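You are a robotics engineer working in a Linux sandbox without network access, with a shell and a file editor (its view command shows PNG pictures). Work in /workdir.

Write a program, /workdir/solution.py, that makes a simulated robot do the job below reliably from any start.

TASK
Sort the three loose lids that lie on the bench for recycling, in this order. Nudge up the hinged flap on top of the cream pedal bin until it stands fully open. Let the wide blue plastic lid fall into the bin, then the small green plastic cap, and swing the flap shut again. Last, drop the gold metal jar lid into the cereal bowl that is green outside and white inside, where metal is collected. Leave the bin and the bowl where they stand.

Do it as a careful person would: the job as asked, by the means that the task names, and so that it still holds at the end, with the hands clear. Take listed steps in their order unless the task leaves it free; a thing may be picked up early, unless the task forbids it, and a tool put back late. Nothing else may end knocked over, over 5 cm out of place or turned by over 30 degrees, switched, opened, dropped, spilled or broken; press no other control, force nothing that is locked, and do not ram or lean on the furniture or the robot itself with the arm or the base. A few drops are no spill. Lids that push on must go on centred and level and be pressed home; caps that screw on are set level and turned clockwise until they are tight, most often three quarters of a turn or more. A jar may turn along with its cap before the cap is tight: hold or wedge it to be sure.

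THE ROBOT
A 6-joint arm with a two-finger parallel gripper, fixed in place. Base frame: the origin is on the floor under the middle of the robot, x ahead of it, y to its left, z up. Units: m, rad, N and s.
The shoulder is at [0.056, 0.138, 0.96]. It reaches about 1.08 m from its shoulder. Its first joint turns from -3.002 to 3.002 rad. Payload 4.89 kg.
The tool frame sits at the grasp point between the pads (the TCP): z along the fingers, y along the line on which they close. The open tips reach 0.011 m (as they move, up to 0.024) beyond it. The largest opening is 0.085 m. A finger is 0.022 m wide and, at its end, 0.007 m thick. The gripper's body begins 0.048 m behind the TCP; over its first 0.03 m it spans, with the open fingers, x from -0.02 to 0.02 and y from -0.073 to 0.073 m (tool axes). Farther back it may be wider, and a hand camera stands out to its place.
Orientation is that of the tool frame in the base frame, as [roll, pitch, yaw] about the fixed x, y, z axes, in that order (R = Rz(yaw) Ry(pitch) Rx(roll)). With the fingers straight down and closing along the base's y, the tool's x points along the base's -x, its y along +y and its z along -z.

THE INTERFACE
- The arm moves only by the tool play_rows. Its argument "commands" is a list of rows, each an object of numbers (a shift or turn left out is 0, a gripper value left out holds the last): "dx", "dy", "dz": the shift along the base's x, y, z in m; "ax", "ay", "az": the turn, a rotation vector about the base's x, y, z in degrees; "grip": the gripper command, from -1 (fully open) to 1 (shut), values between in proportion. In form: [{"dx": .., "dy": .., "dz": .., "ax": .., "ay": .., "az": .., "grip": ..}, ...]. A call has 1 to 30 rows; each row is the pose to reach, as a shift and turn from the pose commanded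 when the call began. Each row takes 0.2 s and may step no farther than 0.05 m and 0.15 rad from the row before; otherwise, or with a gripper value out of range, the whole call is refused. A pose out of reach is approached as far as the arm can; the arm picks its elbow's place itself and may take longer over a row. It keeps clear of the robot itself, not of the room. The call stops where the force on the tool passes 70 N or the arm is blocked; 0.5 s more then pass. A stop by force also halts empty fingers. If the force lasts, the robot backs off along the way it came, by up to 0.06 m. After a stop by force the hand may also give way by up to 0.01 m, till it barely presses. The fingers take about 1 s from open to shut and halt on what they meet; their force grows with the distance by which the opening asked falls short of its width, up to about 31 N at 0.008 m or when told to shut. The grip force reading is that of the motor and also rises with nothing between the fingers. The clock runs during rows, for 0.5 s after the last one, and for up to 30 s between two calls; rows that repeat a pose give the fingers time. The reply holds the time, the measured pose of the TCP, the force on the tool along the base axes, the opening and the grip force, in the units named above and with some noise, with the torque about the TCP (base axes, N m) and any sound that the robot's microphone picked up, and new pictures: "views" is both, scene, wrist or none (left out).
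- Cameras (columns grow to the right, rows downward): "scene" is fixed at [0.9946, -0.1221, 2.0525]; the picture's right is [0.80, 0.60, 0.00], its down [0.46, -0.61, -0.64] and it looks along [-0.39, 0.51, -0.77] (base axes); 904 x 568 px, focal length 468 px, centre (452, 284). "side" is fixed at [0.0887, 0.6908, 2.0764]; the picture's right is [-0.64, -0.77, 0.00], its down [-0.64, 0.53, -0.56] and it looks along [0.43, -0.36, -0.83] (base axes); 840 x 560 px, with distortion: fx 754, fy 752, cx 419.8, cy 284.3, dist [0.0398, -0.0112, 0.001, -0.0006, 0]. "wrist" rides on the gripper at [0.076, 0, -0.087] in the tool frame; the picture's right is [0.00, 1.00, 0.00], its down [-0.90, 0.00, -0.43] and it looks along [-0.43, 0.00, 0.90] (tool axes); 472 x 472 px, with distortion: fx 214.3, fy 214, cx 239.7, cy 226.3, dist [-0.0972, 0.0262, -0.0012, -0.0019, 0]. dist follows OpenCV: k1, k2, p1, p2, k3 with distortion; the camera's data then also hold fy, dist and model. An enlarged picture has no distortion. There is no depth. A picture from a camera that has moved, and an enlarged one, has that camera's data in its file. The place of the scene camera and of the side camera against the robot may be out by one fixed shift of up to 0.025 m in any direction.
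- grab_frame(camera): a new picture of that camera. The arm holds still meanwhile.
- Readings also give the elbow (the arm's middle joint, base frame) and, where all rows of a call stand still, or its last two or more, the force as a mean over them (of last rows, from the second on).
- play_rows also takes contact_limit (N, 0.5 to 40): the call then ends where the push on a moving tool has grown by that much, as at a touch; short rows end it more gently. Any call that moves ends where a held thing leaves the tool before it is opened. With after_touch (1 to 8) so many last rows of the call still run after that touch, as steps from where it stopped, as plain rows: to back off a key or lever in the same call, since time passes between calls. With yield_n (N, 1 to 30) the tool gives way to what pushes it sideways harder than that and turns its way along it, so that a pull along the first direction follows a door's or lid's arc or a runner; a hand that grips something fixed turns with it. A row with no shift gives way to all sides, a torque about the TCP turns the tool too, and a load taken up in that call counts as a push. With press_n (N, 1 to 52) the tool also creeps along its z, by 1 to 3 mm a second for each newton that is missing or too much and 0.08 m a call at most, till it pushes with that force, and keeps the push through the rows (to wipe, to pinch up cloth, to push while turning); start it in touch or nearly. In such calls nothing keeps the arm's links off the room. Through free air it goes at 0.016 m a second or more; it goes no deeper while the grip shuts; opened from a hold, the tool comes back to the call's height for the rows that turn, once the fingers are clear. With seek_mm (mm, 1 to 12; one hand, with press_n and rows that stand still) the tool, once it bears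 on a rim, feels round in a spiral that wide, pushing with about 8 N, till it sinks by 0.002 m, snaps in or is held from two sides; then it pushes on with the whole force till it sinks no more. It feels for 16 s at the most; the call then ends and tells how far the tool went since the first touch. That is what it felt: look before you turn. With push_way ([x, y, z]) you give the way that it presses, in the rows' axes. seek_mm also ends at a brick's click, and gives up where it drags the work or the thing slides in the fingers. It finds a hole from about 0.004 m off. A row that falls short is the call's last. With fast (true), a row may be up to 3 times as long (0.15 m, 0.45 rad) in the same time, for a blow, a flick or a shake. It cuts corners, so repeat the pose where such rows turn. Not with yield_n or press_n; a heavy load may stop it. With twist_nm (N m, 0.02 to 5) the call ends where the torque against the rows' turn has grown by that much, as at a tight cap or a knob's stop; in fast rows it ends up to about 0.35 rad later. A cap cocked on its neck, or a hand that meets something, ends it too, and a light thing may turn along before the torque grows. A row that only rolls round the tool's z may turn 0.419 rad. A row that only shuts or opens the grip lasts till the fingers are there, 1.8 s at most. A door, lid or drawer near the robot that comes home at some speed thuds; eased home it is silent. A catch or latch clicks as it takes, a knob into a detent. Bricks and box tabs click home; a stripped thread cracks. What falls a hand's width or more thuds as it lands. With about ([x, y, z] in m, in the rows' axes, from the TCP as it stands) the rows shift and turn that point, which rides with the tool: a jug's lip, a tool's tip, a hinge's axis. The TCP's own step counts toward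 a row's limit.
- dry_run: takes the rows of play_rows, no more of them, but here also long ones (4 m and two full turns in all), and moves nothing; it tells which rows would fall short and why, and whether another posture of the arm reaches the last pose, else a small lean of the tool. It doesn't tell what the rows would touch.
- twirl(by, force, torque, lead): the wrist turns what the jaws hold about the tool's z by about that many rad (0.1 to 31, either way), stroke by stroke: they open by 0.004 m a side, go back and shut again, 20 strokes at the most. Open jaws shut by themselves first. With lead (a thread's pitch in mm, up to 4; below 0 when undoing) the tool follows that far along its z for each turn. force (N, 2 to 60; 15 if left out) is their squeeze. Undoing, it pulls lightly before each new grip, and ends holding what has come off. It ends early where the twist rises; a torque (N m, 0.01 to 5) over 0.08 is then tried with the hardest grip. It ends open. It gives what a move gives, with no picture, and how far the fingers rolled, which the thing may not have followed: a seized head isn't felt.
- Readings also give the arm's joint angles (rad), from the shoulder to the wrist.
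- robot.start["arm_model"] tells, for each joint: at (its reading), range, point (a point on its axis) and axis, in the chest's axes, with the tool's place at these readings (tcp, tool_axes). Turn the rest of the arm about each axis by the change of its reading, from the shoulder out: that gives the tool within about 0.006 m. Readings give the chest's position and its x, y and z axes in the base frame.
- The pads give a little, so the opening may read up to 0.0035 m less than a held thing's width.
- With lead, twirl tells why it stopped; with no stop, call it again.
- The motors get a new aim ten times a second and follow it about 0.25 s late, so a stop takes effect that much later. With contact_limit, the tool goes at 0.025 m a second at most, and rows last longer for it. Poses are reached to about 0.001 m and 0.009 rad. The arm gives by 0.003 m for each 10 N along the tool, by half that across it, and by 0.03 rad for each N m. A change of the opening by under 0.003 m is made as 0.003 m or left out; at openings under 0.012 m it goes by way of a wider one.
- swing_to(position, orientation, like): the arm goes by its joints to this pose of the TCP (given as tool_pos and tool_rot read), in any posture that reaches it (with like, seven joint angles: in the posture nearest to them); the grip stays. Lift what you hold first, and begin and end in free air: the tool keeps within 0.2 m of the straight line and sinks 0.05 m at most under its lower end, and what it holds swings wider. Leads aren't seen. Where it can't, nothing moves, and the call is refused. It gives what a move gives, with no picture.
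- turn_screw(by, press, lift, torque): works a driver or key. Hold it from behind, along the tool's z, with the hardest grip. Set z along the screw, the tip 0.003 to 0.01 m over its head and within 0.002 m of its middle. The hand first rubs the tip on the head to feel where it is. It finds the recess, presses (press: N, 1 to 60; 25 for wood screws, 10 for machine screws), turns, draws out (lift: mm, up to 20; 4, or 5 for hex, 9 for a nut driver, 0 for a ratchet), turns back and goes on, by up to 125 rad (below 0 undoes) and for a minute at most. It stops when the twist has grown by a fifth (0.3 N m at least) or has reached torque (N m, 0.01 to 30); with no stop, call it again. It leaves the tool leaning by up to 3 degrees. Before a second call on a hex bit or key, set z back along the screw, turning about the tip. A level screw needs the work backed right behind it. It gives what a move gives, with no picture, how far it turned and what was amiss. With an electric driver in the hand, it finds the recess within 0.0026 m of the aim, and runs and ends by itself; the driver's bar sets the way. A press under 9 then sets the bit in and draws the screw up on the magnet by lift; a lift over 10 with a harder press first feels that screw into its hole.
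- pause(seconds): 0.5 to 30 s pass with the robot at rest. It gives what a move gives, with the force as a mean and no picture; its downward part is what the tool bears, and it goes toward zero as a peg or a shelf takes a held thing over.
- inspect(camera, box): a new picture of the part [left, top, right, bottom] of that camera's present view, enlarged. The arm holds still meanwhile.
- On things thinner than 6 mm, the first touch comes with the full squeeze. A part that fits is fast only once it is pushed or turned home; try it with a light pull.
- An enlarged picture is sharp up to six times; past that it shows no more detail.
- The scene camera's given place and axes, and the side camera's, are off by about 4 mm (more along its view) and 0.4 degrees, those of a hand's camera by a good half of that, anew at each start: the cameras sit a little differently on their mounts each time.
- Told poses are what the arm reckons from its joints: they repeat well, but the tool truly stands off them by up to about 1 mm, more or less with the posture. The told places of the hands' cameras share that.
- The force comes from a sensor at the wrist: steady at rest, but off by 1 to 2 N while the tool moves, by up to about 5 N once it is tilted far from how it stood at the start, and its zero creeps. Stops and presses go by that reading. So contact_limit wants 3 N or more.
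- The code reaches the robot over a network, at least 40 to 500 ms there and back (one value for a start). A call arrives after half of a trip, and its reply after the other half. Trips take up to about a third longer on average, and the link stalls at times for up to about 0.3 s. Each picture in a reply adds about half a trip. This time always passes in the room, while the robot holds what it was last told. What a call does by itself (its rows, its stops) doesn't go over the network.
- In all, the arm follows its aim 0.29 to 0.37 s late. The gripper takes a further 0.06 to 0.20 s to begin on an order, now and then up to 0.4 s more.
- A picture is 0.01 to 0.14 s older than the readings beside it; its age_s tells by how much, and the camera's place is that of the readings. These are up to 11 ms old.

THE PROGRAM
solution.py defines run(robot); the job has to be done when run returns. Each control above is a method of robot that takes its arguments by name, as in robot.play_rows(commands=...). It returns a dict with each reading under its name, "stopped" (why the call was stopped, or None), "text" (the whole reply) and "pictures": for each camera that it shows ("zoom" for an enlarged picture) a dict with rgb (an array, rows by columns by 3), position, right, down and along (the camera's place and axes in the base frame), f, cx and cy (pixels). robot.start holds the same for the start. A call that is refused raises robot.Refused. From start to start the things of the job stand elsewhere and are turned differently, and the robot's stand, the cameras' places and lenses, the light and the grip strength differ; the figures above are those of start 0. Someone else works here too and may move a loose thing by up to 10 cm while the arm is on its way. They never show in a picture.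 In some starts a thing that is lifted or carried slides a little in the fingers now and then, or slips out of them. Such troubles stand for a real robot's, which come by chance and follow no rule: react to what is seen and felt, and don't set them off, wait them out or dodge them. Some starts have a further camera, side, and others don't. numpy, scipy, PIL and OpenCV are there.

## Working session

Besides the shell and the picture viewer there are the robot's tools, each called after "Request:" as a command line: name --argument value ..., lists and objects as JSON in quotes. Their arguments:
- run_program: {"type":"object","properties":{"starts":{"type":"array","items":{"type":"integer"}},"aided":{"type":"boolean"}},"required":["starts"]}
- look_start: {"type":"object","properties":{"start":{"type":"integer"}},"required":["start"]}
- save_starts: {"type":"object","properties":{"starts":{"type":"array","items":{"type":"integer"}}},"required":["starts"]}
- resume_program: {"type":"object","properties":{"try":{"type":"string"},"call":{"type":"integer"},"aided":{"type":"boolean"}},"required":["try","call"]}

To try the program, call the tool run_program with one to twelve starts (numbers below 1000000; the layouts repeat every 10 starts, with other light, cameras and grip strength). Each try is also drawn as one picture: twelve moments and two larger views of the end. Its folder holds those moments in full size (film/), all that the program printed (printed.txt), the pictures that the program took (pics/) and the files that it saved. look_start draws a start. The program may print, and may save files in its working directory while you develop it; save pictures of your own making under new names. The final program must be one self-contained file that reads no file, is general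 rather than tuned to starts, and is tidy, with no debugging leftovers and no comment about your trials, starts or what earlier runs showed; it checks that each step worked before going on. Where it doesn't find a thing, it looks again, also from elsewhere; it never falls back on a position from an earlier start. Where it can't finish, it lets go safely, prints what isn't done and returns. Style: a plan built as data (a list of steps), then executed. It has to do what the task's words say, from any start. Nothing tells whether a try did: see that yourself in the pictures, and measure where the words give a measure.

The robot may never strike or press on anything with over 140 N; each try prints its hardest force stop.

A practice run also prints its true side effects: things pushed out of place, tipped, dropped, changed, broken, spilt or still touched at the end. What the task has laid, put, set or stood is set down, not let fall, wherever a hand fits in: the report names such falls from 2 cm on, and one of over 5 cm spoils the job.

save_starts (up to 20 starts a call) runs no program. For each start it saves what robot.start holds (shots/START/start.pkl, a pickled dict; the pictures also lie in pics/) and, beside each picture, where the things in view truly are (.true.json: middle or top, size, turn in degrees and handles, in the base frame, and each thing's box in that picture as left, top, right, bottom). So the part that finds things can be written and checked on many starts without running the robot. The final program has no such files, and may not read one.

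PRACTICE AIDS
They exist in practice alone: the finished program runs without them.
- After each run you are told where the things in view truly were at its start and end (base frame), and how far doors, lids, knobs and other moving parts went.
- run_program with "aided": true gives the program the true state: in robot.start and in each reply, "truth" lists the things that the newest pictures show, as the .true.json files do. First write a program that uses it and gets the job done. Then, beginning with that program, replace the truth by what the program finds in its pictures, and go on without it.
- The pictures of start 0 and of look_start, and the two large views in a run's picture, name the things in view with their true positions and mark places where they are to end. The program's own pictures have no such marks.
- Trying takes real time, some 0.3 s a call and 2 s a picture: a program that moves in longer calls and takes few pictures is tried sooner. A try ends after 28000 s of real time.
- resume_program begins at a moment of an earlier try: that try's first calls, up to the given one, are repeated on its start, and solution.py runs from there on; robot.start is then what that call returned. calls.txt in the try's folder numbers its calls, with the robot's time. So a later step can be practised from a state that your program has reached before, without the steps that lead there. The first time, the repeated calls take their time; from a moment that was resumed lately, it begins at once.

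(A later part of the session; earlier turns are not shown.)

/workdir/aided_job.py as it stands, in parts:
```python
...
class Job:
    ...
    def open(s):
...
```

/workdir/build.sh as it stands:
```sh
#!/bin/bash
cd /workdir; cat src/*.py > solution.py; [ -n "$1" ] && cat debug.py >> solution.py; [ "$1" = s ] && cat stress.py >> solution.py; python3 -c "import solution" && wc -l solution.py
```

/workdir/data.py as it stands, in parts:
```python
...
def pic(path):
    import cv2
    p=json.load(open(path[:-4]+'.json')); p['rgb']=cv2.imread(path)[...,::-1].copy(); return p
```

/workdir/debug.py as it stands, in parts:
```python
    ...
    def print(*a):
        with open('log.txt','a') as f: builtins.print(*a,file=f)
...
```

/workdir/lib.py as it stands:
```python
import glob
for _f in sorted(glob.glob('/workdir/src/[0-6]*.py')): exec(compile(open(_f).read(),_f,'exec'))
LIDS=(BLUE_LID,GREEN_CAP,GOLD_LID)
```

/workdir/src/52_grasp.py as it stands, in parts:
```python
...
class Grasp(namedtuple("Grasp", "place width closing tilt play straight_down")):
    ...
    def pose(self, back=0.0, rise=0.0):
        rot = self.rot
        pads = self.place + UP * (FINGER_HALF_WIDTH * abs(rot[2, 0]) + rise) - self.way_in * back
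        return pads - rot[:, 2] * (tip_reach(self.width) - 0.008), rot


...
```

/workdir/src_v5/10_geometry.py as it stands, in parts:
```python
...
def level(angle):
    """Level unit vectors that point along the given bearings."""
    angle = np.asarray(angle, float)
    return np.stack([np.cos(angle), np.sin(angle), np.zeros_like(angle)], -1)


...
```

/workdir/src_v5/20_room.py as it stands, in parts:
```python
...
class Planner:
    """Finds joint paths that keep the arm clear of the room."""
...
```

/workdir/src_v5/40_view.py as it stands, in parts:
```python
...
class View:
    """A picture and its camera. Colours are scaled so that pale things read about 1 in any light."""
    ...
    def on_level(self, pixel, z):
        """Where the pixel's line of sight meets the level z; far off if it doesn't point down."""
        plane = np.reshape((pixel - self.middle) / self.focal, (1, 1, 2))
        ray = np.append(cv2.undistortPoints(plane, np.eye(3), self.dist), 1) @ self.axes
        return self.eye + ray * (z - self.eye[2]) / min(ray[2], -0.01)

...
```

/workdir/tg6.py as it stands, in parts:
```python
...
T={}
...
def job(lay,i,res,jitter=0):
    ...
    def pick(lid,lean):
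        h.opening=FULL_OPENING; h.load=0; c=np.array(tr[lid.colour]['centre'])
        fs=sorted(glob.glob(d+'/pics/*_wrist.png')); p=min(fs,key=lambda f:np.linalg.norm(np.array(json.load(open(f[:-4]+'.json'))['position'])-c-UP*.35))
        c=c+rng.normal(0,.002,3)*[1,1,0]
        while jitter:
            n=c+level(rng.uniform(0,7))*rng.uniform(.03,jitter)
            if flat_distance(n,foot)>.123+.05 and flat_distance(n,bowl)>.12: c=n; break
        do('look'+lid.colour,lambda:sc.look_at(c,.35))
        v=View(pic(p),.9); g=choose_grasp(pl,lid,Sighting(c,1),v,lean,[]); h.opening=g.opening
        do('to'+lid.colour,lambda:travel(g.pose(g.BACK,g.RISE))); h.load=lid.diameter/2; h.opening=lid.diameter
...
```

View /workdir/runs/034_start113/film.png

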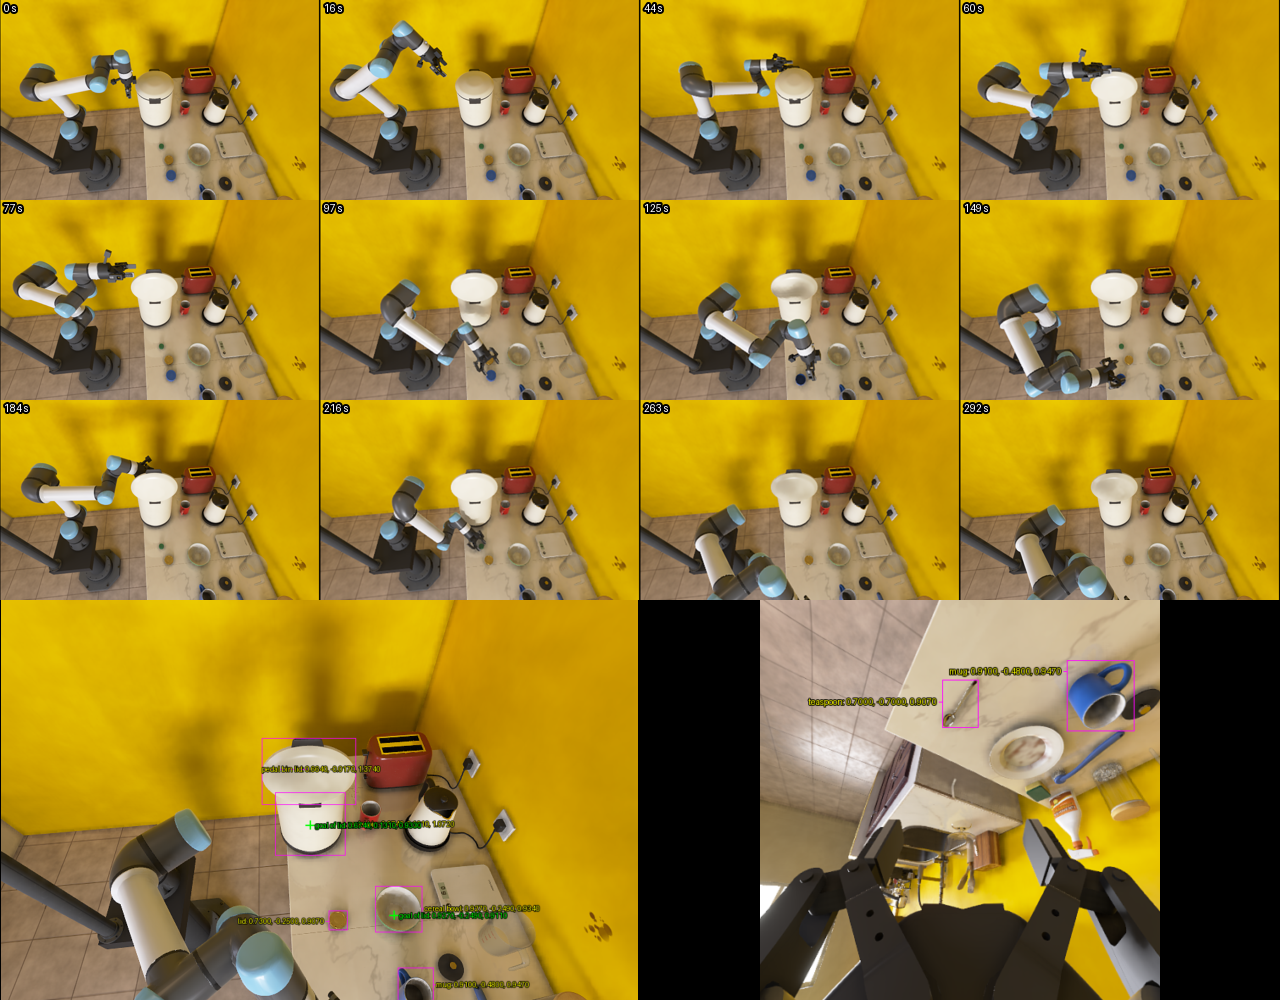

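```bash
cd /workdir && sed -i 's/choose_grasp(pl,lid,Sighting(c,1),v,lean,\[\])/choose_grasp(pl,lid,Sighting(c,1),Clutter(lid,Sighting(c,1),[v]),lean,[])/' tg6.py && cat > tg7.py <<'E'
"""carrying paths against the bench edge"""
import tg6,collections,sys
from tg6 import *
r0=Planner.route; OUT=[]
def route(s,start,goal,opening,load=0.):
    q=r0(s,start,goal,opening,load)
    if load: OUT.append((load,*s.arm.pose(q),s.gap(q,opening,load=load).min()))
    return q
Planner.route=route
for lay in map(int,sys.argv[2:]):
    tr=T[lay][0]; n=level(np.radians(tr['green']['yaw']+90)); edge=np.array(tr['green']['centre'])@n-.16
    OUT.clear(); res=collections.defaultdict(list)
    for i in range(int(sys.argv[1])): job(lay,i,res,0)
    s=''
    for lid in LIDS[:2]:
        o=[]
        for load,pos,rot,gap in OUT:
            if load!=lid.diameter/2: continue
            d=pos@n-edge; ang=Rotation.from_matrix(rot[1:]@rot[:-1].transpose(0,2,1)).magnitude()
            t=np.maximum(np.linalg.norm(np.diff(pos,axis=0),axis=1)/.03,ang/.13)*.2
            o.append((d.min(),t[d[1:]<.05].sum(),t.sum(),pos[:,2].max()-.9,gap))
        s+=' | %s in %.2f risky %.1f of %.1fs top %.2f gap %.3f'%(lid.colour,*np.mean(o,0))
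    print(lay,'bin in %.2f'%(np.array(tr['bin']['centre'])@n-edge),s,'bends',max(x[0] for k in res if 'mouth' in k for x in res[k]),flush=True)
E
(python tg7.py 2 0 1 2 3 4 > a.txt &  python tg7.py 2 5 6 7 8 9 > b.txt; wait); cat a.txt b.txt
python - <<'E'
exec(open('/workdir/lib.py').read())
import data,glob
f=sorted(glob.glob('/workdir/runs/034_start113/pics/*_wrist.png'))[-1]
v=View(data.pic(f),.9)
print(f,[v.on_level(np.array(p)*472/400,.9).round(3) for p in ((183,2),(126,131))])
E
```

```text
0 bin in 0.20  | blue in 0.19 risky 0.0 of 6.5s top 0.69 gap 0.037 | green in 0.07 risky 0.3 of 4.6s top 0.56 gap 0.028 bends 1
1 bin in 0.20  | blue in 0.19 risky 0.0 of 6.6s top 0.70 gap 0.029 | green in 0.14 risky 0.0 of 5.8s top 0.69 gap 0.026 bends 1
2 bin in 0.20  | blue in 0.18 risky 0.0 of 6.4s top 0.69 gap 0.032 | green in 0.08 risky 0.0 of 4.7s top 0.55 gap 0.021 bends 1
3 bin in 0.14  | blue in 0.15 risky 0.0 of 6.4s top 0.69 gap 0.035 | green in -0.02 risky 2.0 of 3.3s top 0.41 gap 0.024 bends 2
4 bin in 0.20  | blue in 0.19 risky 0.0 of 6.5s top 0.69 gap 0.034 | green in 0.10 risky 0.0 of 6.1s top 0.69 gap 0.028 bends 1
5 bin in 0.13  | blue in 0.13 risky 0.0 of 7.0s top 0.69 gap 0.038 | green in 0.09 risky 0.0 of 6.1s top 0.67 gap 0.030 bends 1
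6 bin in 0.14  | blue in 0.14 risky 0.0 of 4.5s top 0.47 gap 0.042 | green in 0.14 risky 0.0 of 2.9s top 0.42 gap 0.033 bends 1
7 bin in 0.20  | blue in 0.15 risky 0.0 of 6.3s top 0.67 gap 0.031 | green in 0.09 risky 0.4 of 4.4s top 0.55 gap 0.029 bends 1
8 bin in 0.13  | blue in 0.13 risky 0.0 of 4.4s top 0.46 gap 0.042 | green in 0.13 risky 0.0 of 2.9s top 0.42 gap 0.033 bends 1
9 bin in 0.20  | blue in 0.19 risky 0.0 of 6.6s top 0.69 gap 0.036 | green in 0.10 risky 0.0 of 6.2s top 0.70 gap 0.024 bends 1
/workdir/runs/034_start113/pics/184_wrist.png [array([ 0.58 , -0.565,  0.9  ]), array([ 0.582, -0.882,  0.9  ])]
```

```bash
cd /workdir && ./build.sh && md5sum solution.py && awk 'length>120' solution.py; grep -nE "open\(|pickle|truth|LOG|debug|TODO" solution.py; python -m pyflakes solution.py 2>/dev/null; diff solution_v5.py solution.py
```

```text
1279 solution.py
33d05232226310bfd66222e8c808c384  solution.py
819,820c819,847
< def choose_grasp(planner, lid, sighting, view, lean, failed):
<     """A grasp that keeps off the bin, the bowl and whatever else the view shows round the lid.
---
> class Clutter:
>     """What stands round a lid: all space that no view shows to have bare ground, or the lid, behind it."""
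> 
>     WANTED_GAP = 0.012
> 
>     def __init__(self, lid, sighting, views):
>         self.bench, self.distance_maps = views[0].bench, []
>         for view in views:
>             outline = sighting.place + 1.15 * (lid_outline(view, lid, sighting.place, sighting.axis) - sighting.place)
>             corners = cv2.convexHull(view.project(outline).round().astype(np.int32))
>             clear = cv2.medianBlur(cv2.fillConvexPoly(view.tints["bare"].astype(np.uint8), corners, 1), 5)
>             self.distance_maps.append((view, cv2.distanceTransform(clear, cv2.DIST_L2, 5) / view.focal[0]))
> 
>     def distance(self, points):
>         return np.max([view.at(points, image) * ((points - view.eye) @ view.axes[2])
>                        for view, image in self.distance_maps], 0)
> 
>     def met_by(self, centres, radii):
>         """How much of it the balls may meet. A single view tells no heights: its things are taken to be low."""
>         count, distance = len(self.distance_maps), self.distance(centres)
>         if count == 1:
>             distance = np.maximum(distance, self.distance(centres * [1, 1, 0] + UP * self.bench))
>         nearness = np.maximum(1 - distance / (radii + self.WANTED_GAP), 0)
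>         lowness = np.exp(-np.maximum(centres[..., 2] - radii - self.bench, 0) / (0.04 * count))
>         return 0.3 * count ** 2 * dot(nearness, lowness)
> 
> 
> def choose_grasp(planner, lid, sighting, clutter, lean, failed):
>     """A grasp that keeps off the bin, the bowl and the clutter round the lid.
825,828d851
<     clutter = 1 - view.tints["bare"]
<     outline = sighting.place + 1.15 * (lid_outline(view, lid, sighting.place, sighting.axis) - sighting.place)
<     cv2.fillConvexPoly(clutter, cv2.convexHull(view.project(outline).round().astype(np.int32)), 0)
<     around = level(np.arange(8) * np.pi / 4)
845c868,869
<         body, gap = slice(Arm.FINGER_BALLS, None), room.gaps(centres, radii, -1.0).min()
---
>         body, carried = slice(Arm.FINGER_BALLS, None), centres[2:, :2].mean(1)
>         gap = min(room.gaps(centres, radii, -1.0).min(), room.gaps(carried, 0.4 * lid.diameter, -1.0).min())
849,854c873,874
<         centres, radii = centres[0, :Arm.HAND_BALLS], radii[:Arm.HAND_BALLS]
<         lowness = np.exp(-np.maximum(centres[:, 2] - radii - room.bench, 0) / 0.04)
<         girths = centres[:, None] + radii[:, None, None] * around
<         beneath = girths * [1, 1, 0] + UP * room.bench
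<         in_the_way = np.minimum(view.at(girths, clutter), view.at(beneath, clutter)).mean(-1)
<         return in_the_way @ lowness + 100 * max(0.012 - gap, 0) + abs(q[0, 5]) / 40
---
>         in_the_way = clutter.met_by(centres[:3, :Arm.HAND_BALLS], radii[:Arm.HAND_BALLS]).max()
>         return in_the_way + 100 * max(0.012 - gap, 0) + abs(q[0, 5]) / 40
895,897c915,920
<     def look_at(self, target, distance, slants=(0, 12, 24, 36, 48)):
<         """A view of the target that the bin doesn't block, slanted from straight down by the first slant possible."""
<         outward = self.arm.outward(target)
---
>     def look_at(self, target, distance, slants=(0, 12, 24, 36, 48), asides=(0, 45, -45, 90, -90)):
>         """A view of the target, clear of the bin and if possible of the bowl, at the first slant that will do."""
>         room, outward = self.room, self.arm.outward(target)
>         sights = [leaning(turn(UP, aside) @ outward, slant)[:, 2] for slant in slants for aside in asides]
>         if room.bowl is not None and not room.in_bowl(target):
>             sights.sort(key=lambda s: flat_distance(target + s * BOWL_HEIGHT / s[2], room.bowl) < BOWL_RADIUS + 0.025)
900,902c923,924
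<             for slant, aside in itertools.product(slants, (0, 45, -45, 90, -90)):
<                 sight = leaning(turn(UP, aside) @ outward, slant)[:, 2]
<                 if self.room.to_bin(target - np.outer(np.linspace(0.3, 1, 12), sight * distance)).min() > 0.01:
---
>             for sight in sights:
>                 if room.to_bin(target - np.outer(np.linspace(0.3, 1, 12), sight * distance)).min() > 0.01:
909a932,936
>     def look_from_sides(self, target):
>         """Slanted views of the target from the left and from the right, as far as they can be had."""
>         views = (self.look_at(target, 0.35, (28, 36, 20, 45), side * np.array([90, 65, 40])) for side in (1, -1))
>         return [view for view in views if view]
> 
1018a1046
>         self.reached_for = set()
1098,1099c1126,1133
<         """Comes down to the lid, looks again from close by, and takes it if it still lies as it did."""
<         hand = self.hand
---
>         """Comes down to the lid, looks again from close by, and takes it if it still lies as it did.
> 
>         A lid that was missed or dropped may lie among other things, so these are first seen from the sides too.
>         """
>         hand, views = self.hand, [view]
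>         if lid in self.reached_for:
>             views += self.scout.look_from_sides(sighting.place)
>         self.reached_for.add(lid)
1102c1136,1137
<                 self.grasp = grasp = choose_grasp(self.planner, lid, sighting, view, lean, self.failed_grasps)
---
>                 clutter = Clutter(lid, sighting, views)
>                 self.grasp = grasp = choose_grasp(self.planner, lid, sighting, clutter, lean, self.failed_grasps)
1181c1216
<         if bowl.score < 0.27 or flat_distance(bowl.place, room.bowl) > 0.015:
---
>         if bowl.score < 0.27 or flat_distance(bowl.place, room.bowl) > 0.015:  # moved, or hidden by the lid
1183c1218,1220
<             raise Trouble("the bowl was not under the hand")
---
>             if flat_distance(room.bowl, above[0]) > 0.015:
>                 raise Trouble("the bowl has been moved")
>             hand.travel(above)
1217c1254
< TRIES = 6
---
> TRIES = 8
```

```bash
cd /workdir && sed "s/        v=View(pic(p),.9); g=choose_grasp/        do('sides'+lid.colour,lambda:sc.look_from_sides(c))\n        v=View(pic(p),.9); g=choose_grasp/" tg6.py > tg8.py && (python tg8.py 5 .2 0 1 2 3 4 > a.txt &  python tg8.py 5 .2 5 6 7 8 9 > b.txt; wait); cat a.txt b.txt
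```

```text
0 togreen[b1 k g20]
1 fork2[b1 k g20] tobowl[b3 k g26]
2 lookgreen[b1 k8 g0]
3 fork2[b1 k g20]
4 
5 fork2[b1 k g20]
6 fork2[b1 k g20]
7 
8 fork2[b1 k g20]
9 
```

Request:
run_program --starts '[420,421,422,423,424,425,426,427,428,429]'

```text
start 420: the program ran to its end; ended at 297 s after 136 calls; force stops 0; side effects: none; picture: runs/035_start420/film.png
truly, at the start (base frame, m): pedal bin lid middle [0.48, 0.482, 1.263], turned to -0.0 degrees (shut 0.0, open 94.0); lid middle [0.834, 0.127, 0.913], turned -45.0 degrees; pedal bin middle [0.481, 0.481, 1.072], turned -135.0 degrees; lid middle [0.665, 0.24, 0.909], turned -45.0 degrees; lid middle [0.764, 0.198, 0.907], turned -45.0 degrees; cereal bowl middle [0.938, 0.351, 0.934], turned 68.0 degrees
truly, at the end (base frame, m): pedal bin lid middle [0.48, 0.482, 1.263], turned to -0.0 degrees (shut 0.0, open 94.0); pedal bin middle [0.481, 0.481, 1.072], turned -135.0 degrees; lid middle [0.94, 0.352, 0.915], turned -34.0 degrees; cereal bowl middle [0.938, 0.351, 0.934], turned 68.0 degrees; kitchen scale tare button middle [1.032, 0.473, 0.919], slid to -0.0 (shut 0.0, open 0.002); mug middle [1.054, 0.163, 0.947], turned 155.0 degrees; sink stopper middle [1.124, 0.304, 0.917], turned -45.0 degrees; kettle lid middle [0.823, 0.704, 1.115], turned to -0.0 degrees (shut 0.0, open 82.0); kitchen scale middle [1.054, 0.573, 0.909], turned -45.0 degrees; measuring jug middle [1.209, 0.46, 0.972], turned -45.0 degrees; kettle middle [0.804, 0.724, 1.014], turned 135.0 degrees; mug middle [0.622, 0.58, 0.947], turned -75.0 degrees
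truly, parts that move: pedal bin lid turns from 0 (shut) to 94 (open) degrees: -0 at the start, -0 to 94 on the way, -0 at the end; kitchen scale tare button slides from 0 (shut) to 2 (open) mm: -0 at the start, -0 to -0 on the way, -0 at the end; kettle lid turns from 0 (shut) to 82 (open) degrees: -0 at the start, -0 to -0 on the way, -0 at the end; pedal turns from 0 (shut) to 6 (open) degrees: -0 at the start, -0 to -0 on the way, -0 at the end; toaster browning dial turns from 0 (shut) to 250 (open) degrees: 100 at the start, 100 to 100 on the way, 100 at the end; toaster cancel button slides from 0 (shut) to 2 (open) mm: -0 at the start, -0 to -0 on the way, -0 at the end; toaster lever slides from 0 (shut) to 76 (open) mm: -0 at the start, -0 to -0 on the way, -0 at the end; cutlery drawer slides from 0 (shut) to 380 (open) mm: 0.1 at the start, 0.1 to 0.1 on the way, 0.1 at the end
All steps are done.

start 421: the program ran to its end; ended at 277 s after 133 calls; force stops 0; side effects: none; picture: runs/035_start421/film.png
truly, at the start (base frame, m): pedal bin lid middle [0.623, -0.268, 1.263], turned to -0.0 degrees (shut 0.0, open 94.0); lid middle [0.269, -0.622, 0.913], turned -135.0 degrees; pedal bin middle [0.622, -0.269, 1.072], turned 135.0 degrees; lid middle [0.382, -0.453, 0.909], turned -135.0 degrees; lid middle [0.339, -0.552, 0.907], turned -135.0 degrees; cereal bowl middle [0.61, -0.578, 0.934], turned 126.0 degrees; pedal middle [0.728, -0.163, 0.939], turned to -0.0 degrees (shut 0.0, open 6.0)
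truly, at the end (base frame, m): pedal bin lid middle [0.623, -0.268, 1.263], turned to -0.0 degrees (shut 0.0, open 94.0); pedal bin middle [0.622, -0.269, 1.072], turned 135.0 degrees; lid middle [0.611, -0.581, 0.915], turned -115.0 degrees; cereal bowl middle [0.61, -0.578, 0.934], turned 126.0 degrees; kettle lid middle [0.845, -0.611, 1.115], turned to -0.0 degrees (shut 0.0, open 82.0); kitchen scale tare button middle [0.614, -0.82, 0.919], slid to -0.0 (shut 0.0, open 0.002); mug middle [0.721, -0.41, 0.947], turned -165.0 degrees; kettle middle [0.865, -0.591, 1.014], turned 45.0 degrees; kitchen scale middle [0.714, -0.841, 0.909], turned -135.0 degrees; kettle base middle [0.843, -0.614, 0.911], turned 45.0 degrees; mug middle [0.304, -0.841, 0.947], turned 65.0 degrees; sink stopper middle [0.445, -0.912, 0.917], turned -135.0 degrees; measuring jug middle [0.601, -0.997, 0.972], turned -135.0 degrees; kettle base plug middle [0.925, -0.826, 1.06], turned -135.0 degrees
truly, parts that move: pedal bin lid turns from 0 (shut) to 94 (open) degrees: -0 at the start, -0 to 94 on the way, -0 at the end; pedal turns from 0 (shut) to 6 (open) degrees: -0 at the start, -0 to -0 on the way, -0 at the end; kettle lid turns from 0 (shut) to 82 (open) degrees: -0 at the start, -0 to -0 on the way, -0 at the end; kitchen scale tare button slides from 0 (shut) to 2 (open) mm: -0 at the start, -0 to -0 on the way, -0 at the end; towel drawer slides from 0 (shut) to 380 (open) mm: 0 at the start, 0 to 0 on the way, 0 at the end; toaster browning dial turns from 0 (shut) to 250 (open) degrees: 100 at the start, 100 to 100 on the way, 100 at the end; toaster cancel button slides from 0 (shut) to 2 (open) mm: -0 at the start, -0 to -0 on the way, -0 at the end; toaster lever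 slides from 0 (shut) to 76 (open) mm: -0 at the start, -0 to -0 on the way, -0 at the end
All steps are done.

start 422: the program ran to its end; ended at 305 s after 132 calls; force stops 0; side effects: none; picture: runs/035_start422/film.png
truly, at the start (base frame, m): pedal bin lid middle [0.515, 0.517, 1.263], turned to -0.0 degrees (shut 0.0, open 94.0); lid middle [0.87, 0.163, 0.913], turned -45.0 degrees; pedal bin middle [0.516, 0.516, 1.072], turned -135.0 degrees; lid middle [0.7, 0.276, 0.909], turned -45.0 degrees; lid middle [0.799, 0.233, 0.907], turned -45.0 degrees; cereal bowl middle [0.873, 0.416, 0.934], turned 59.0 degrees
truly, at the end (base frame, m): pedal bin lid middle [0.515, 0.517, 1.263], turned to -0.0 degrees (shut 0.0, open 94.0); pedal bin middle [0.516, 0.516, 1.072], turned -135.0 degrees; lid middle [0.877, 0.414, 0.915], turned -33.0 degrees; cereal bowl middle [0.873, 0.416, 0.934], turned 59.0 degrees; mug middle [1.089, 0.198, 0.947], turned 155.0 degrees; kitchen scale tare button middle [1.067, 0.508, 0.919], slid to -0.0 (shut 0.0, open 0.002); sink stopper middle [1.16, 0.339, 0.917], turned -45.0 degrees; mug middle [0.658, 0.615, 0.947], turned -75.0 degrees; kettle lid middle [0.858, 0.739, 1.115], turned to -0.0 degrees (shut 0.0, open 82.0)
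truly, parts that move: pedal bin lid turns from 0 (shut) to 94 (open) degrees: -0 at the start, -0 to 94 on the way, -0 at the end; kettle lid turns from 0 (shut) to 82 (open) degrees: -0 at the start, -0 to -0 on the way, -0 at the end; kitchen scale tare button slides from 0 (shut) to 2 (open) mm: -0 at the start, -0 to -0 on the way, -0 at the end; pedal turns from 0 (shut) to 6 (open) degrees: -0 at the start, -0 to -0 on the way, -0 at the end; toaster browning dial turns from 0 (shut) to 250 (open) degrees: 100 at the start, 100 to 100 on the way, 100 at the end; toaster cancel button slides from 0 (shut) to 2 (open) mm: -0 at the start, -0 to -0 on the way, -0 at the end; toaster lever slides from 0 (shut) to 76 (open) mm: -0 at the start, -0 to -0 on the way, -0 at the end; cutlery drawer slides from 0 (shut) to 380 (open) mm: 0.1 at the start, 0.1 to 0.1 on the way, 0.1 at the end
All steps are done.

start 423: the program ran to its end; ended at 374 s after 172 calls; force stops 0; side effects: none; picture: runs/035_start423/film.png
truly, at the start (base frame, m): pedal bin lid middle [0.674, 0.132, 1.263], turned to -0.0 degrees (shut 0.0, open 94.0); lid middle [0.73, -0.35, 0.913], turned -90.0 degrees; pedal bin middle [0.674, 0.131, 1.072], turned 176.0 degrees; lid middle [0.69, -0.15, 0.909], turned -90.0 degrees; lid middle [0.73, -0.25, 0.907], turned -90.0 degrees; cereal bowl middle [0.927, -0.249, 0.934], turned 66.0 degrees; pedal middle [0.684, 0.281, 0.939], turned to -0.0 degrees (shut 0.0, open 6.0)
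truly, at the end (base frame, m): pedal bin lid middle [0.674, 0.132, 1.263], turned to -0.0 degrees (shut 0.0, open 94.0); pedal bin middle [0.674, 0.131, 1.072], turned 176.0 degrees; lid middle [0.928, -0.252, 0.915], turned -78.0 degrees; cereal bowl middle [0.927, -0.249, 0.934], turned 66.0 degrees; mug middle [0.91, -0.48, 0.947], turned 110.0 degrees; sink stopper middle [1.06, -0.43, 0.917], turned -90.0 degrees; kitchen scale tare button middle [1.114, -0.245, 0.919], slid to -0.0 (shut 0.0, open 0.002); measuring jug middle [1.23, -0.38, 0.972], turned -90.0 degrees; kitchen scale middle [1.2, -0.19, 0.909], turned -90.0 degrees
truly, parts that move: pedal bin lid turns from 0 (shut) to 94 (open) degrees: -0 at the start, -0 to 94 on the way, -0 at the end; pedal turns from 0 (shut) to 6 (open) degrees: -0 at the start, -0 to -0 on the way, -0 at the end; kitchen scale tare button slides from 0 (shut) to 2 (open) mm: -0 at the start, -0 to -0 on the way, -0 at the end; kettle lid turns from 0 (shut) to 82 (open) degrees: -0 at the start, -0 to -0 on the way, -0 at the end; toaster browning dial turns from 0 (shut) to 250 (open) degrees: 100 at the start, 100 to 100 on the way, 100 at the end; toaster cancel button slides from 0 (shut) to 2 (open) mm: -0 at the start, -0 to -0 on the way, -0 at the end; towel drawer slides from 0 (shut) to 380 (open) mm: 0 at the start, 0 to 0 on the way, 0 at the end
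Trying to let the green cap fall into the bin: the green cap did not come up with the hand.
Trying to let the green cap fall into the bin: the green cap did not come up with the hand.
All steps are done.

start 424: the program ran to its end; ended at 331 s after 161 calls; force stops 0; side effects: none; picture: runs/035_start424/film.png
truly, at the start (base frame, m): pedal bin lid middle [0.515, 0.446, 1.263], turned to -0.0 degrees (shut 0.0, open 94.0); lid middle [0.87, 0.092, 0.913], turned -45.0 degrees; pedal bin middle [0.516, 0.445, 1.072], turned -135.0 degrees; lid middle [0.7, 0.205, 0.909], turned -45.0 degrees; lid middle [0.799, 0.163, 0.907], turned -45.0 degrees; cereal bowl middle [0.81, 0.347, 0.934], turned -143.0 degrees
truly, at the end (base frame, m): pedal bin lid middle [0.515, 0.446, 1.263], turned to -0.0 degrees (shut 0.0, open 94.0); pedal bin middle [0.516, 0.445, 1.072], turned -135.0 degrees; lid middle [0.812, 0.349, 0.915], turned -32.0 degrees; cereal bowl middle [0.81, 0.347, 0.934], turned -143.0 degrees; kitchen scale tare button middle [1.067, 0.438, 0.919], slid to -0.0 (shut 0.0, open 0.002); mug middle [1.089, 0.127, 0.947], turned 155.0 degrees; kettle lid middle [0.858, 0.668, 1.115], turned to -0.0 degrees (shut 0.0, open 82.0); mug middle [0.658, 0.544, 0.947], turned -75.0 degrees; sink stopper middle [1.16, 0.269, 0.917], turned -45.0 degrees; kitchen scale middle [1.089, 0.537, 0.909], turned -45.0 degrees; kettle middle [0.839, 0.688, 1.014], turned 135.0 degrees
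truly, parts that move: pedal bin lid turns from 0 (shut) to 94 (open) degrees: -0 at the start, -0 to 94 on the way, -0 at the end; kettle lid turns from 0 (shut) to 82 (open) degrees: -0 at the start, -0 to -0 on the way, -0 at the end; kitchen scale tare button slides from 0 (shut) to 2 (open) mm: -0 at the start, -0 to -0 on the way, -0 at the end; pedal turns from 0 (shut) to 6 (open) degrees: -0 at the start, -0 to -0 on the way, -0 at the end; toaster browning dial turns from 0 (shut) to 250 (open) degrees: 100 at the start, 100 to 100 on the way, 100 at the end; toaster cancel button slides from 0 (shut) to 2 (open) mm: -0 at the start, -0 to -0 on the way, -0 at the end; toaster lever slides from 0 (shut) to 76 (open) mm: -0 at the start, -0 to -0 on the way, -0 at the end; kettle switch turns from 0 (shut) to 14 (open) degrees: 0 at the start, 0 to 0 on the way, 0 at the end
Trying to let the blue lid fall into the bin: the blue lid did not come up with the hand.
All steps are done.

start 425: the program ran to its end; ended at 276 s after 130 calls; force stops 0; side effects: none; picture: runs/035_start425/film.png
truly, at the start (base frame, m): pedal bin lid middle [0.404, 0.533, 1.263], turned to -0.0 degrees (shut 0.0, open 94.0); lid middle [0.87, 0.163, 0.913], turned -45.0 degrees; pedal bin middle [0.405, 0.532, 1.072], turned -138.0 degrees; lid middle [0.7, 0.276, 0.909], turned -45.0 degrees; lid middle [0.799, 0.233, 0.907], turned -45.0 degrees; cereal bowl middle [0.81, 0.447, 0.934], turned 88.0 degrees
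truly, at the end (base frame, m): pedal bin lid middle [0.404, 0.533, 1.263], turned to -0.0 degrees (shut 0.0, open 94.0); pedal bin middle [0.405, 0.532, 1.072], turned -138.0 degrees; lid middle [0.813, 0.449, 0.915], turned -30.0 degrees; cereal bowl middle [0.81, 0.447, 0.934], turned 88.0 degrees; mug middle [0.658, 0.615, 0.947], turned -75.0 degrees; kettle lid middle [0.858, 0.739, 1.115], turned to -0.0 degrees (shut 0.0, open 82.0); kitchen scale tare button middle [1.067, 0.508, 0.919], slid to -0.0 (shut 0.0, open 0.002); mug middle [1.089, 0.198, 0.947], turned 155.0 degrees
truly, parts that move: pedal bin lid turns from 0 (shut) to 94 (open) degrees: -0 at the start, -0 to 94 on the way, -0 at the end; kettle lid turns from 0 (shut) to 82 (open) degrees: -0 at the start, -0 to -0 on the way, -0 at the end; kitchen scale tare button slides from 0 (shut) to 2 (open) mm: -0 at the start, -0 to -0 on the way, -0 at the end; towel drawer slides from 0 (shut) to 380 (open) mm: 0 at the start, 0 to 0 on the way, 0 at the end; pedal turns from 0 (shut) to 6 (open) degrees: -0 at the start, -0 to -0 on the way, -0 at the end; toaster browning dial turns from 0 (shut) to 250 (open) degrees: 100 at the start, 100 to 100 on the way, 100 at the end; toaster cancel button slides from 0 (shut) to 2 (open) mm: -0 at the start, -0 to -0 on the way, -0 at the end; kettle switch turns from 0 (shut) to 14 (open) degrees: 0 at the start, 0 to 0 on the way, 0 at the end
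All steps are done.

start 426: the program ran to its end; ended at 295 s after 144 calls; force stops 0; side effects: none; picture: runs/035_start426/film.png
truly, at the start (base frame, m): pedal bin lid middle [0.672, 0.05, 1.263], turned to -0.0 degrees (shut 0.0, open 94.0); lid middle [0.73, -0.5, 0.913], turned -90.0 degrees; pedal bin middle [0.672, 0.051, 1.072], turned -10.0 degrees; lid middle [0.69, -0.3, 0.909], turned -90.0 degrees; lid middle [0.73, -0.4, 0.907], turned -90.0 degrees; cereal bowl middle [0.938, -0.405, 0.934], turned -43.0 degrees; pedal middle [0.646, -0.097, 0.939], turned to -0.0 degrees (shut 0.0, open 6.0)
truly, at the end (base frame, m): pedal bin lid middle [0.672, 0.05, 1.263], turned to -0.0 degrees (shut 0.0, open 94.0); pedal bin middle [0.672, 0.051, 1.072], turned -10.0 degrees; lid middle [0.941, -0.406, 0.915], turned -80.0 degrees; cereal bowl middle [0.938, -0.405, 0.934], turned -43.0 degrees; mug middle [0.91, -0.63, 0.947], turned 110.0 degrees; kitchen scale tare button middle [1.114, -0.395, 0.919], slid to -0.0 (shut 0.0, open 0.002); sink stopper middle [1.06, -0.58, 0.917], turned -90.0 degrees; measuring jug middle [1.23, -0.53, 0.972], turned -90.0 degrees; kitchen scale middle [1.2, -0.34, 0.909], turned -90.0 degrees; kettle lid middle [1.129, -0.085, 1.115], turned to -0.0 degrees (shut 0.0, open 82.0)
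truly, parts that move: pedal bin lid turns from 0 (shut) to 94 (open) degrees: -0 at the start, -0 to 94 on the way, -0 at the end; pedal turns from 0 (shut) to 6 (open) degrees: -0 at the start, -0 to -0 on the way, -0 at the end; kitchen scale tare button slides from 0 (shut) to 2 (open) mm: -0 at the start, -0 to -0 on the way, -0 at the end; kettle lid turns from 0 (shut) to 82 (open) degrees: -0 at the start, -0 to -0 on the way, -0 at the end; towel drawer slides from 0 (shut) to 380 (open) mm: 0 at the start, 0 to 0 on the way, 0 at the end
Trying to let the green cap fall into the bin: the green cap did not come up with the hand.
All steps are done.

start 427: the program ran to its end; ended at 315 s after 161 calls; force stops 0; side effects: none; picture: runs/035_start427/film.png
truly, at the start (base frame, m): pedal bin lid middle [0.48, 0.482, 1.263], turned to -0.0 degrees (shut 0.0, open 94.0); lid middle [0.834, 0.127, 0.913], turned -45.0 degrees; pedal bin middle [0.481, 0.481, 1.072], turned -135.0 degrees; lid middle [0.665, 0.24, 0.909], turned -45.0 degrees; lid middle [0.764, 0.198, 0.907], turned -45.0 degrees; cereal bowl middle [0.905, 0.362, 0.934], turned -122.0 degrees
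truly, at the end (base frame, m): pedal bin lid middle [0.48, 0.482, 1.263], turned to -0.0 degrees (shut 0.0, open 94.0); pedal bin middle [0.481, 0.481, 1.072], turned -135.0 degrees; lid middle [0.908, 0.362, 0.915], turned -114.0 degrees; cereal bowl middle [0.905, 0.362, 0.934], turned -122.0 degrees; mug middle [1.054, 0.163, 0.947], turned 155.0 degrees; kitchen scale tare button middle [1.032, 0.473, 0.919], slid to -0.0 (shut 0.0, open 0.002); sink stopper middle [1.124, 0.304, 0.917], turned -45.0 degrees; kitchen scale middle [1.054, 0.573, 0.909], turned -45.0 degrees; kettle lid middle [0.823, 0.704, 1.115], turned to -0.0 degrees (shut 0.0, open 82.0); measuring jug middle [1.209, 0.46, 0.972], turned -45.0 degrees
truly, parts that move: pedal bin lid turns from 0 (shut) to 94 (open) degrees: -0 at the start, -0 to 94 on the way, -0 at the end; kitchen scale tare button slides from 0 (shut) to 2 (open) mm: -0 at the start, -0 to -0 on the way, -0 at the end; kettle lid turns from 0 (shut) to 82 (open) degrees: -0 at the start, -0 to -0 on the way, -0 at the end; pedal turns from 0 (shut) to 6 (open) degrees: -0 at the start, -0 to -0 on the way, -0 at the end; toaster browning dial turns from 0 (shut) to 250 (open) degrees: 100 at the start, 100 to 100 on the way, 100 at the end; toaster cancel button slides from 0 (shut) to 2 (open) mm: -0 at the start, -0 to -0 on the way, -0 at the end; toaster lever slides from 0 (shut) to 76 (open) mm: -0 at the start, -0 to -0 on the way, -0 at the end
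Trying to drop the gold lid into the bowl: the gold lid did not come up with the hand.
All steps are done.

start 428: the program ran to its end; ended at 342 s after 152 calls; force stops 0; side effects: none; picture: runs/035_start428/film.png
truly, at the start (base frame, m): pedal bin lid middle [0.438, 0.499, 1.263], turned to -0.0 degrees (shut 0.0, open 94.0); lid middle [0.87, 0.163, 0.913], turned -45.0 degrees; pedal bin middle [0.438, 0.5, 1.072], turned 47.0 degrees; lid middle [0.7, 0.276, 0.909], turned -45.0 degrees; lid middle [0.799, 0.233, 0.907], turned -45.0 degrees; cereal bowl middle [0.908, 0.447, 0.934], turned 86.0 degrees; pedal middle [0.547, 0.398, 0.939], turned to -0.0 degrees (shut 0.0, open 6.0)
truly, at the end (base frame, m): pedal bin lid middle [0.438, 0.499, 1.263], turned to -0.0 degrees (shut 0.0, open 94.0); pedal bin middle [0.438, 0.5, 1.072], turned 47.0 degrees; lid middle [0.911, 0.447, 0.915], turned -20.0 degrees; cereal bowl middle [0.908, 0.447, 0.934], turned 86.0 degrees; kettle lid middle [0.858, 0.739, 1.115], turned to -0.0 degrees (shut 0.0, open 82.0); kitchen scale tare button middle [1.067, 0.508, 0.919], slid to -0.0 (shut 0.0, open 0.002); kettle middle [0.839, 0.759, 1.014], turned 135.0 degrees; mug middle [0.658, 0.615, 0.947], turned -75.0 degrees; kitchen scale middle [1.089, 0.608, 0.909], turned -45.0 degrees; sink stopper middle [1.16, 0.339, 0.917], turned -45.0 degrees; kettle base middle [0.861, 0.737, 0.911], turned 135.0 degrees; mug middle [1.089, 0.198, 0.947], turned 155.0 degrees; pedal middle [0.547, 0.398, 0.939], turned to -0.0 degrees (shut 0.0, open 6.0); measuring jug middle [1.245, 0.495, 0.972], turned -45.0 degrees; kettle base plug middle [1.073, 0.819, 1.06], turned -45.0 degrees
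truly, parts that move: pedal bin lid turns from 0 (shut) to 94 (open) degrees: -0 at the start, -0 to 94 on the way, -0 at the end; pedal turns from 0 (shut) to 6 (open) degrees: -0 at the start, -0 to -0 on the way, -0 at the end; kettle lid turns from 0 (shut) to 82 (open) degrees: -0 at the start, -0 to -0 on the way, -0 at the end; kitchen scale tare button slides from 0 (shut) to 2 (open) mm: -0 at the start, -0 to -0 on the way, -0 at the end; kettle switch turns from 0 (shut) to 14 (open) degrees: 0 at the start, 0 to 0 on the way, 0 at the end
Trying to drop the gold lid into the bowl: the gold lid did not come up with the hand.
All steps are done.

start 429: the program ran to its end; ended at 286 s after 128 calls; force stops 0; side effects: none; picture: runs/035_start429/film.png
truly, at the start (base frame, m): pedal bin lid middle [0.445, 0.517, 1.263], turned to -0.0 degrees (shut 0.0, open 94.0); lid middle [0.799, 0.163, 0.913], turned -45.0 degrees; pedal bin middle [0.445, 0.516, 1.072], turned -135.0 degrees; lid middle [0.629, 0.276, 0.909], turned -45.0 degrees; lid middle [0.728, 0.233, 0.907], turned -45.0 degrees; cereal bowl middle [0.849, 0.438, 0.934], turned 42.0 degrees
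truly, at the end (base frame, m): pedal bin lid middle [0.445, 0.517, 1.263], turned to -0.0 degrees (shut 0.0, open 94.0); pedal bin middle [0.445, 0.516, 1.072], turned -135.0 degrees; lid middle [0.852, 0.436, 0.915], turned -32.0 degrees; cereal bowl middle [0.849, 0.438, 0.934], turned 42.0 degrees; mug middle [1.018, 0.198, 0.947], turned 155.0 degrees; kitchen scale tare button middle [0.996, 0.508, 0.919], slid to -0.0 (shut 0.0, open 0.002); sink stopper middle [1.089, 0.339, 0.917], turned -45.0 degrees; kettle lid middle [0.788, 0.739, 1.115], turned to -0.0 degrees (shut 0.0, open 82.0); kitchen scale middle [1.018, 0.608, 0.909], turned -45.0 degrees; measuring jug middle [1.174, 0.495, 0.972], turned -45.0 degrees; mug middle [0.587, 0.615, 0.947], turned -75.0 degrees; kettle middle [0.768, 0.759, 1.014], turned 135.0 degrees
truly, parts that move: pedal bin lid turns from 0 (shut) to 94 (open) degrees: -0 at the start, -0 to 94 on the way, -0 at the end; kitchen scale tare button slides from 0 (shut) to 2 (open) mm: -0 at the start, -0 to -0 on the way, -0 at the end; kettle lid turns from 0 (shut) to 82 (open) degrees: -0 at the start, -0 to -0 on the way, -0 at the end; pedal turns from 0 (shut) to 6 (open) degrees: -0 at the start, -0 to -0 on the way, -0 at the end; toaster browning dial turns from 0 (shut) to 250 (open) degrees: 100 at the start, 100 to 100 on the way, 100 at the end; toaster cancel button slides from 0 (shut) to 2 (open) mm: -0 at the start, -0 to -0 on the way, -0 at the end; toaster lever slides from 0 (shut) to 76 (open) mm: -0 at the start, -0 to -0 on the way, -0 at the end; cutlery drawer slides from 0 (shut) to 380 (open) mm: 0.1 at the start, 0.1 to 0.1 on the way, 0.1 at the end
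All steps are done.
```

```bash
cd /workdir && md5sum solution.py && wc -l solution.py && ls runs | tail -15 && for s in 423 424 426 427 428; do echo "== $s"; cat runs/035_start$s/printed.txt; ls runs/035_start$s; done
```

```text
33d05232226310bfd66222e8c808c384  solution.py
1279 solution.py
034_start111
034_start113
034_start116
034_start118
034_start119
035_start420
035_start421
035_start422
035_start423
035_start424
035_start425
035_start426
035_start427
035_start428
035_start429
== 423
Trying to let the green cap fall into the bin: the green cap did not come up with the hand.
Trying to let the green cap fall into the bin: the green cap did not come up with the hand.
All steps are done.
calls.txt
film
film.png
pics
printed.txt
solution.py
== 424
Trying to let the blue lid fall into the bin: the blue lid did not come up with the hand.
All steps are done.
calls.txt
film
film.png
pics
printed.txt
solution.py
== 426
Trying to let the green cap fall into the bin: the green cap did not come up with the hand.
All steps are done.
calls.txt
film
film.png
pics
printed.txt
solution.py
== 427
Trying to drop the gold lid into the bowl: the gold lid did not come up with the hand.
All steps are done.
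calls.txt
film
film.png
pics
printed.txt
solution.py
== 428
Trying to drop the gold lid into the bowl: the gold lid did not come up with the hand.
All steps are done.
calls.txt
film
film.png
pics
printed.txt
solution.py
```

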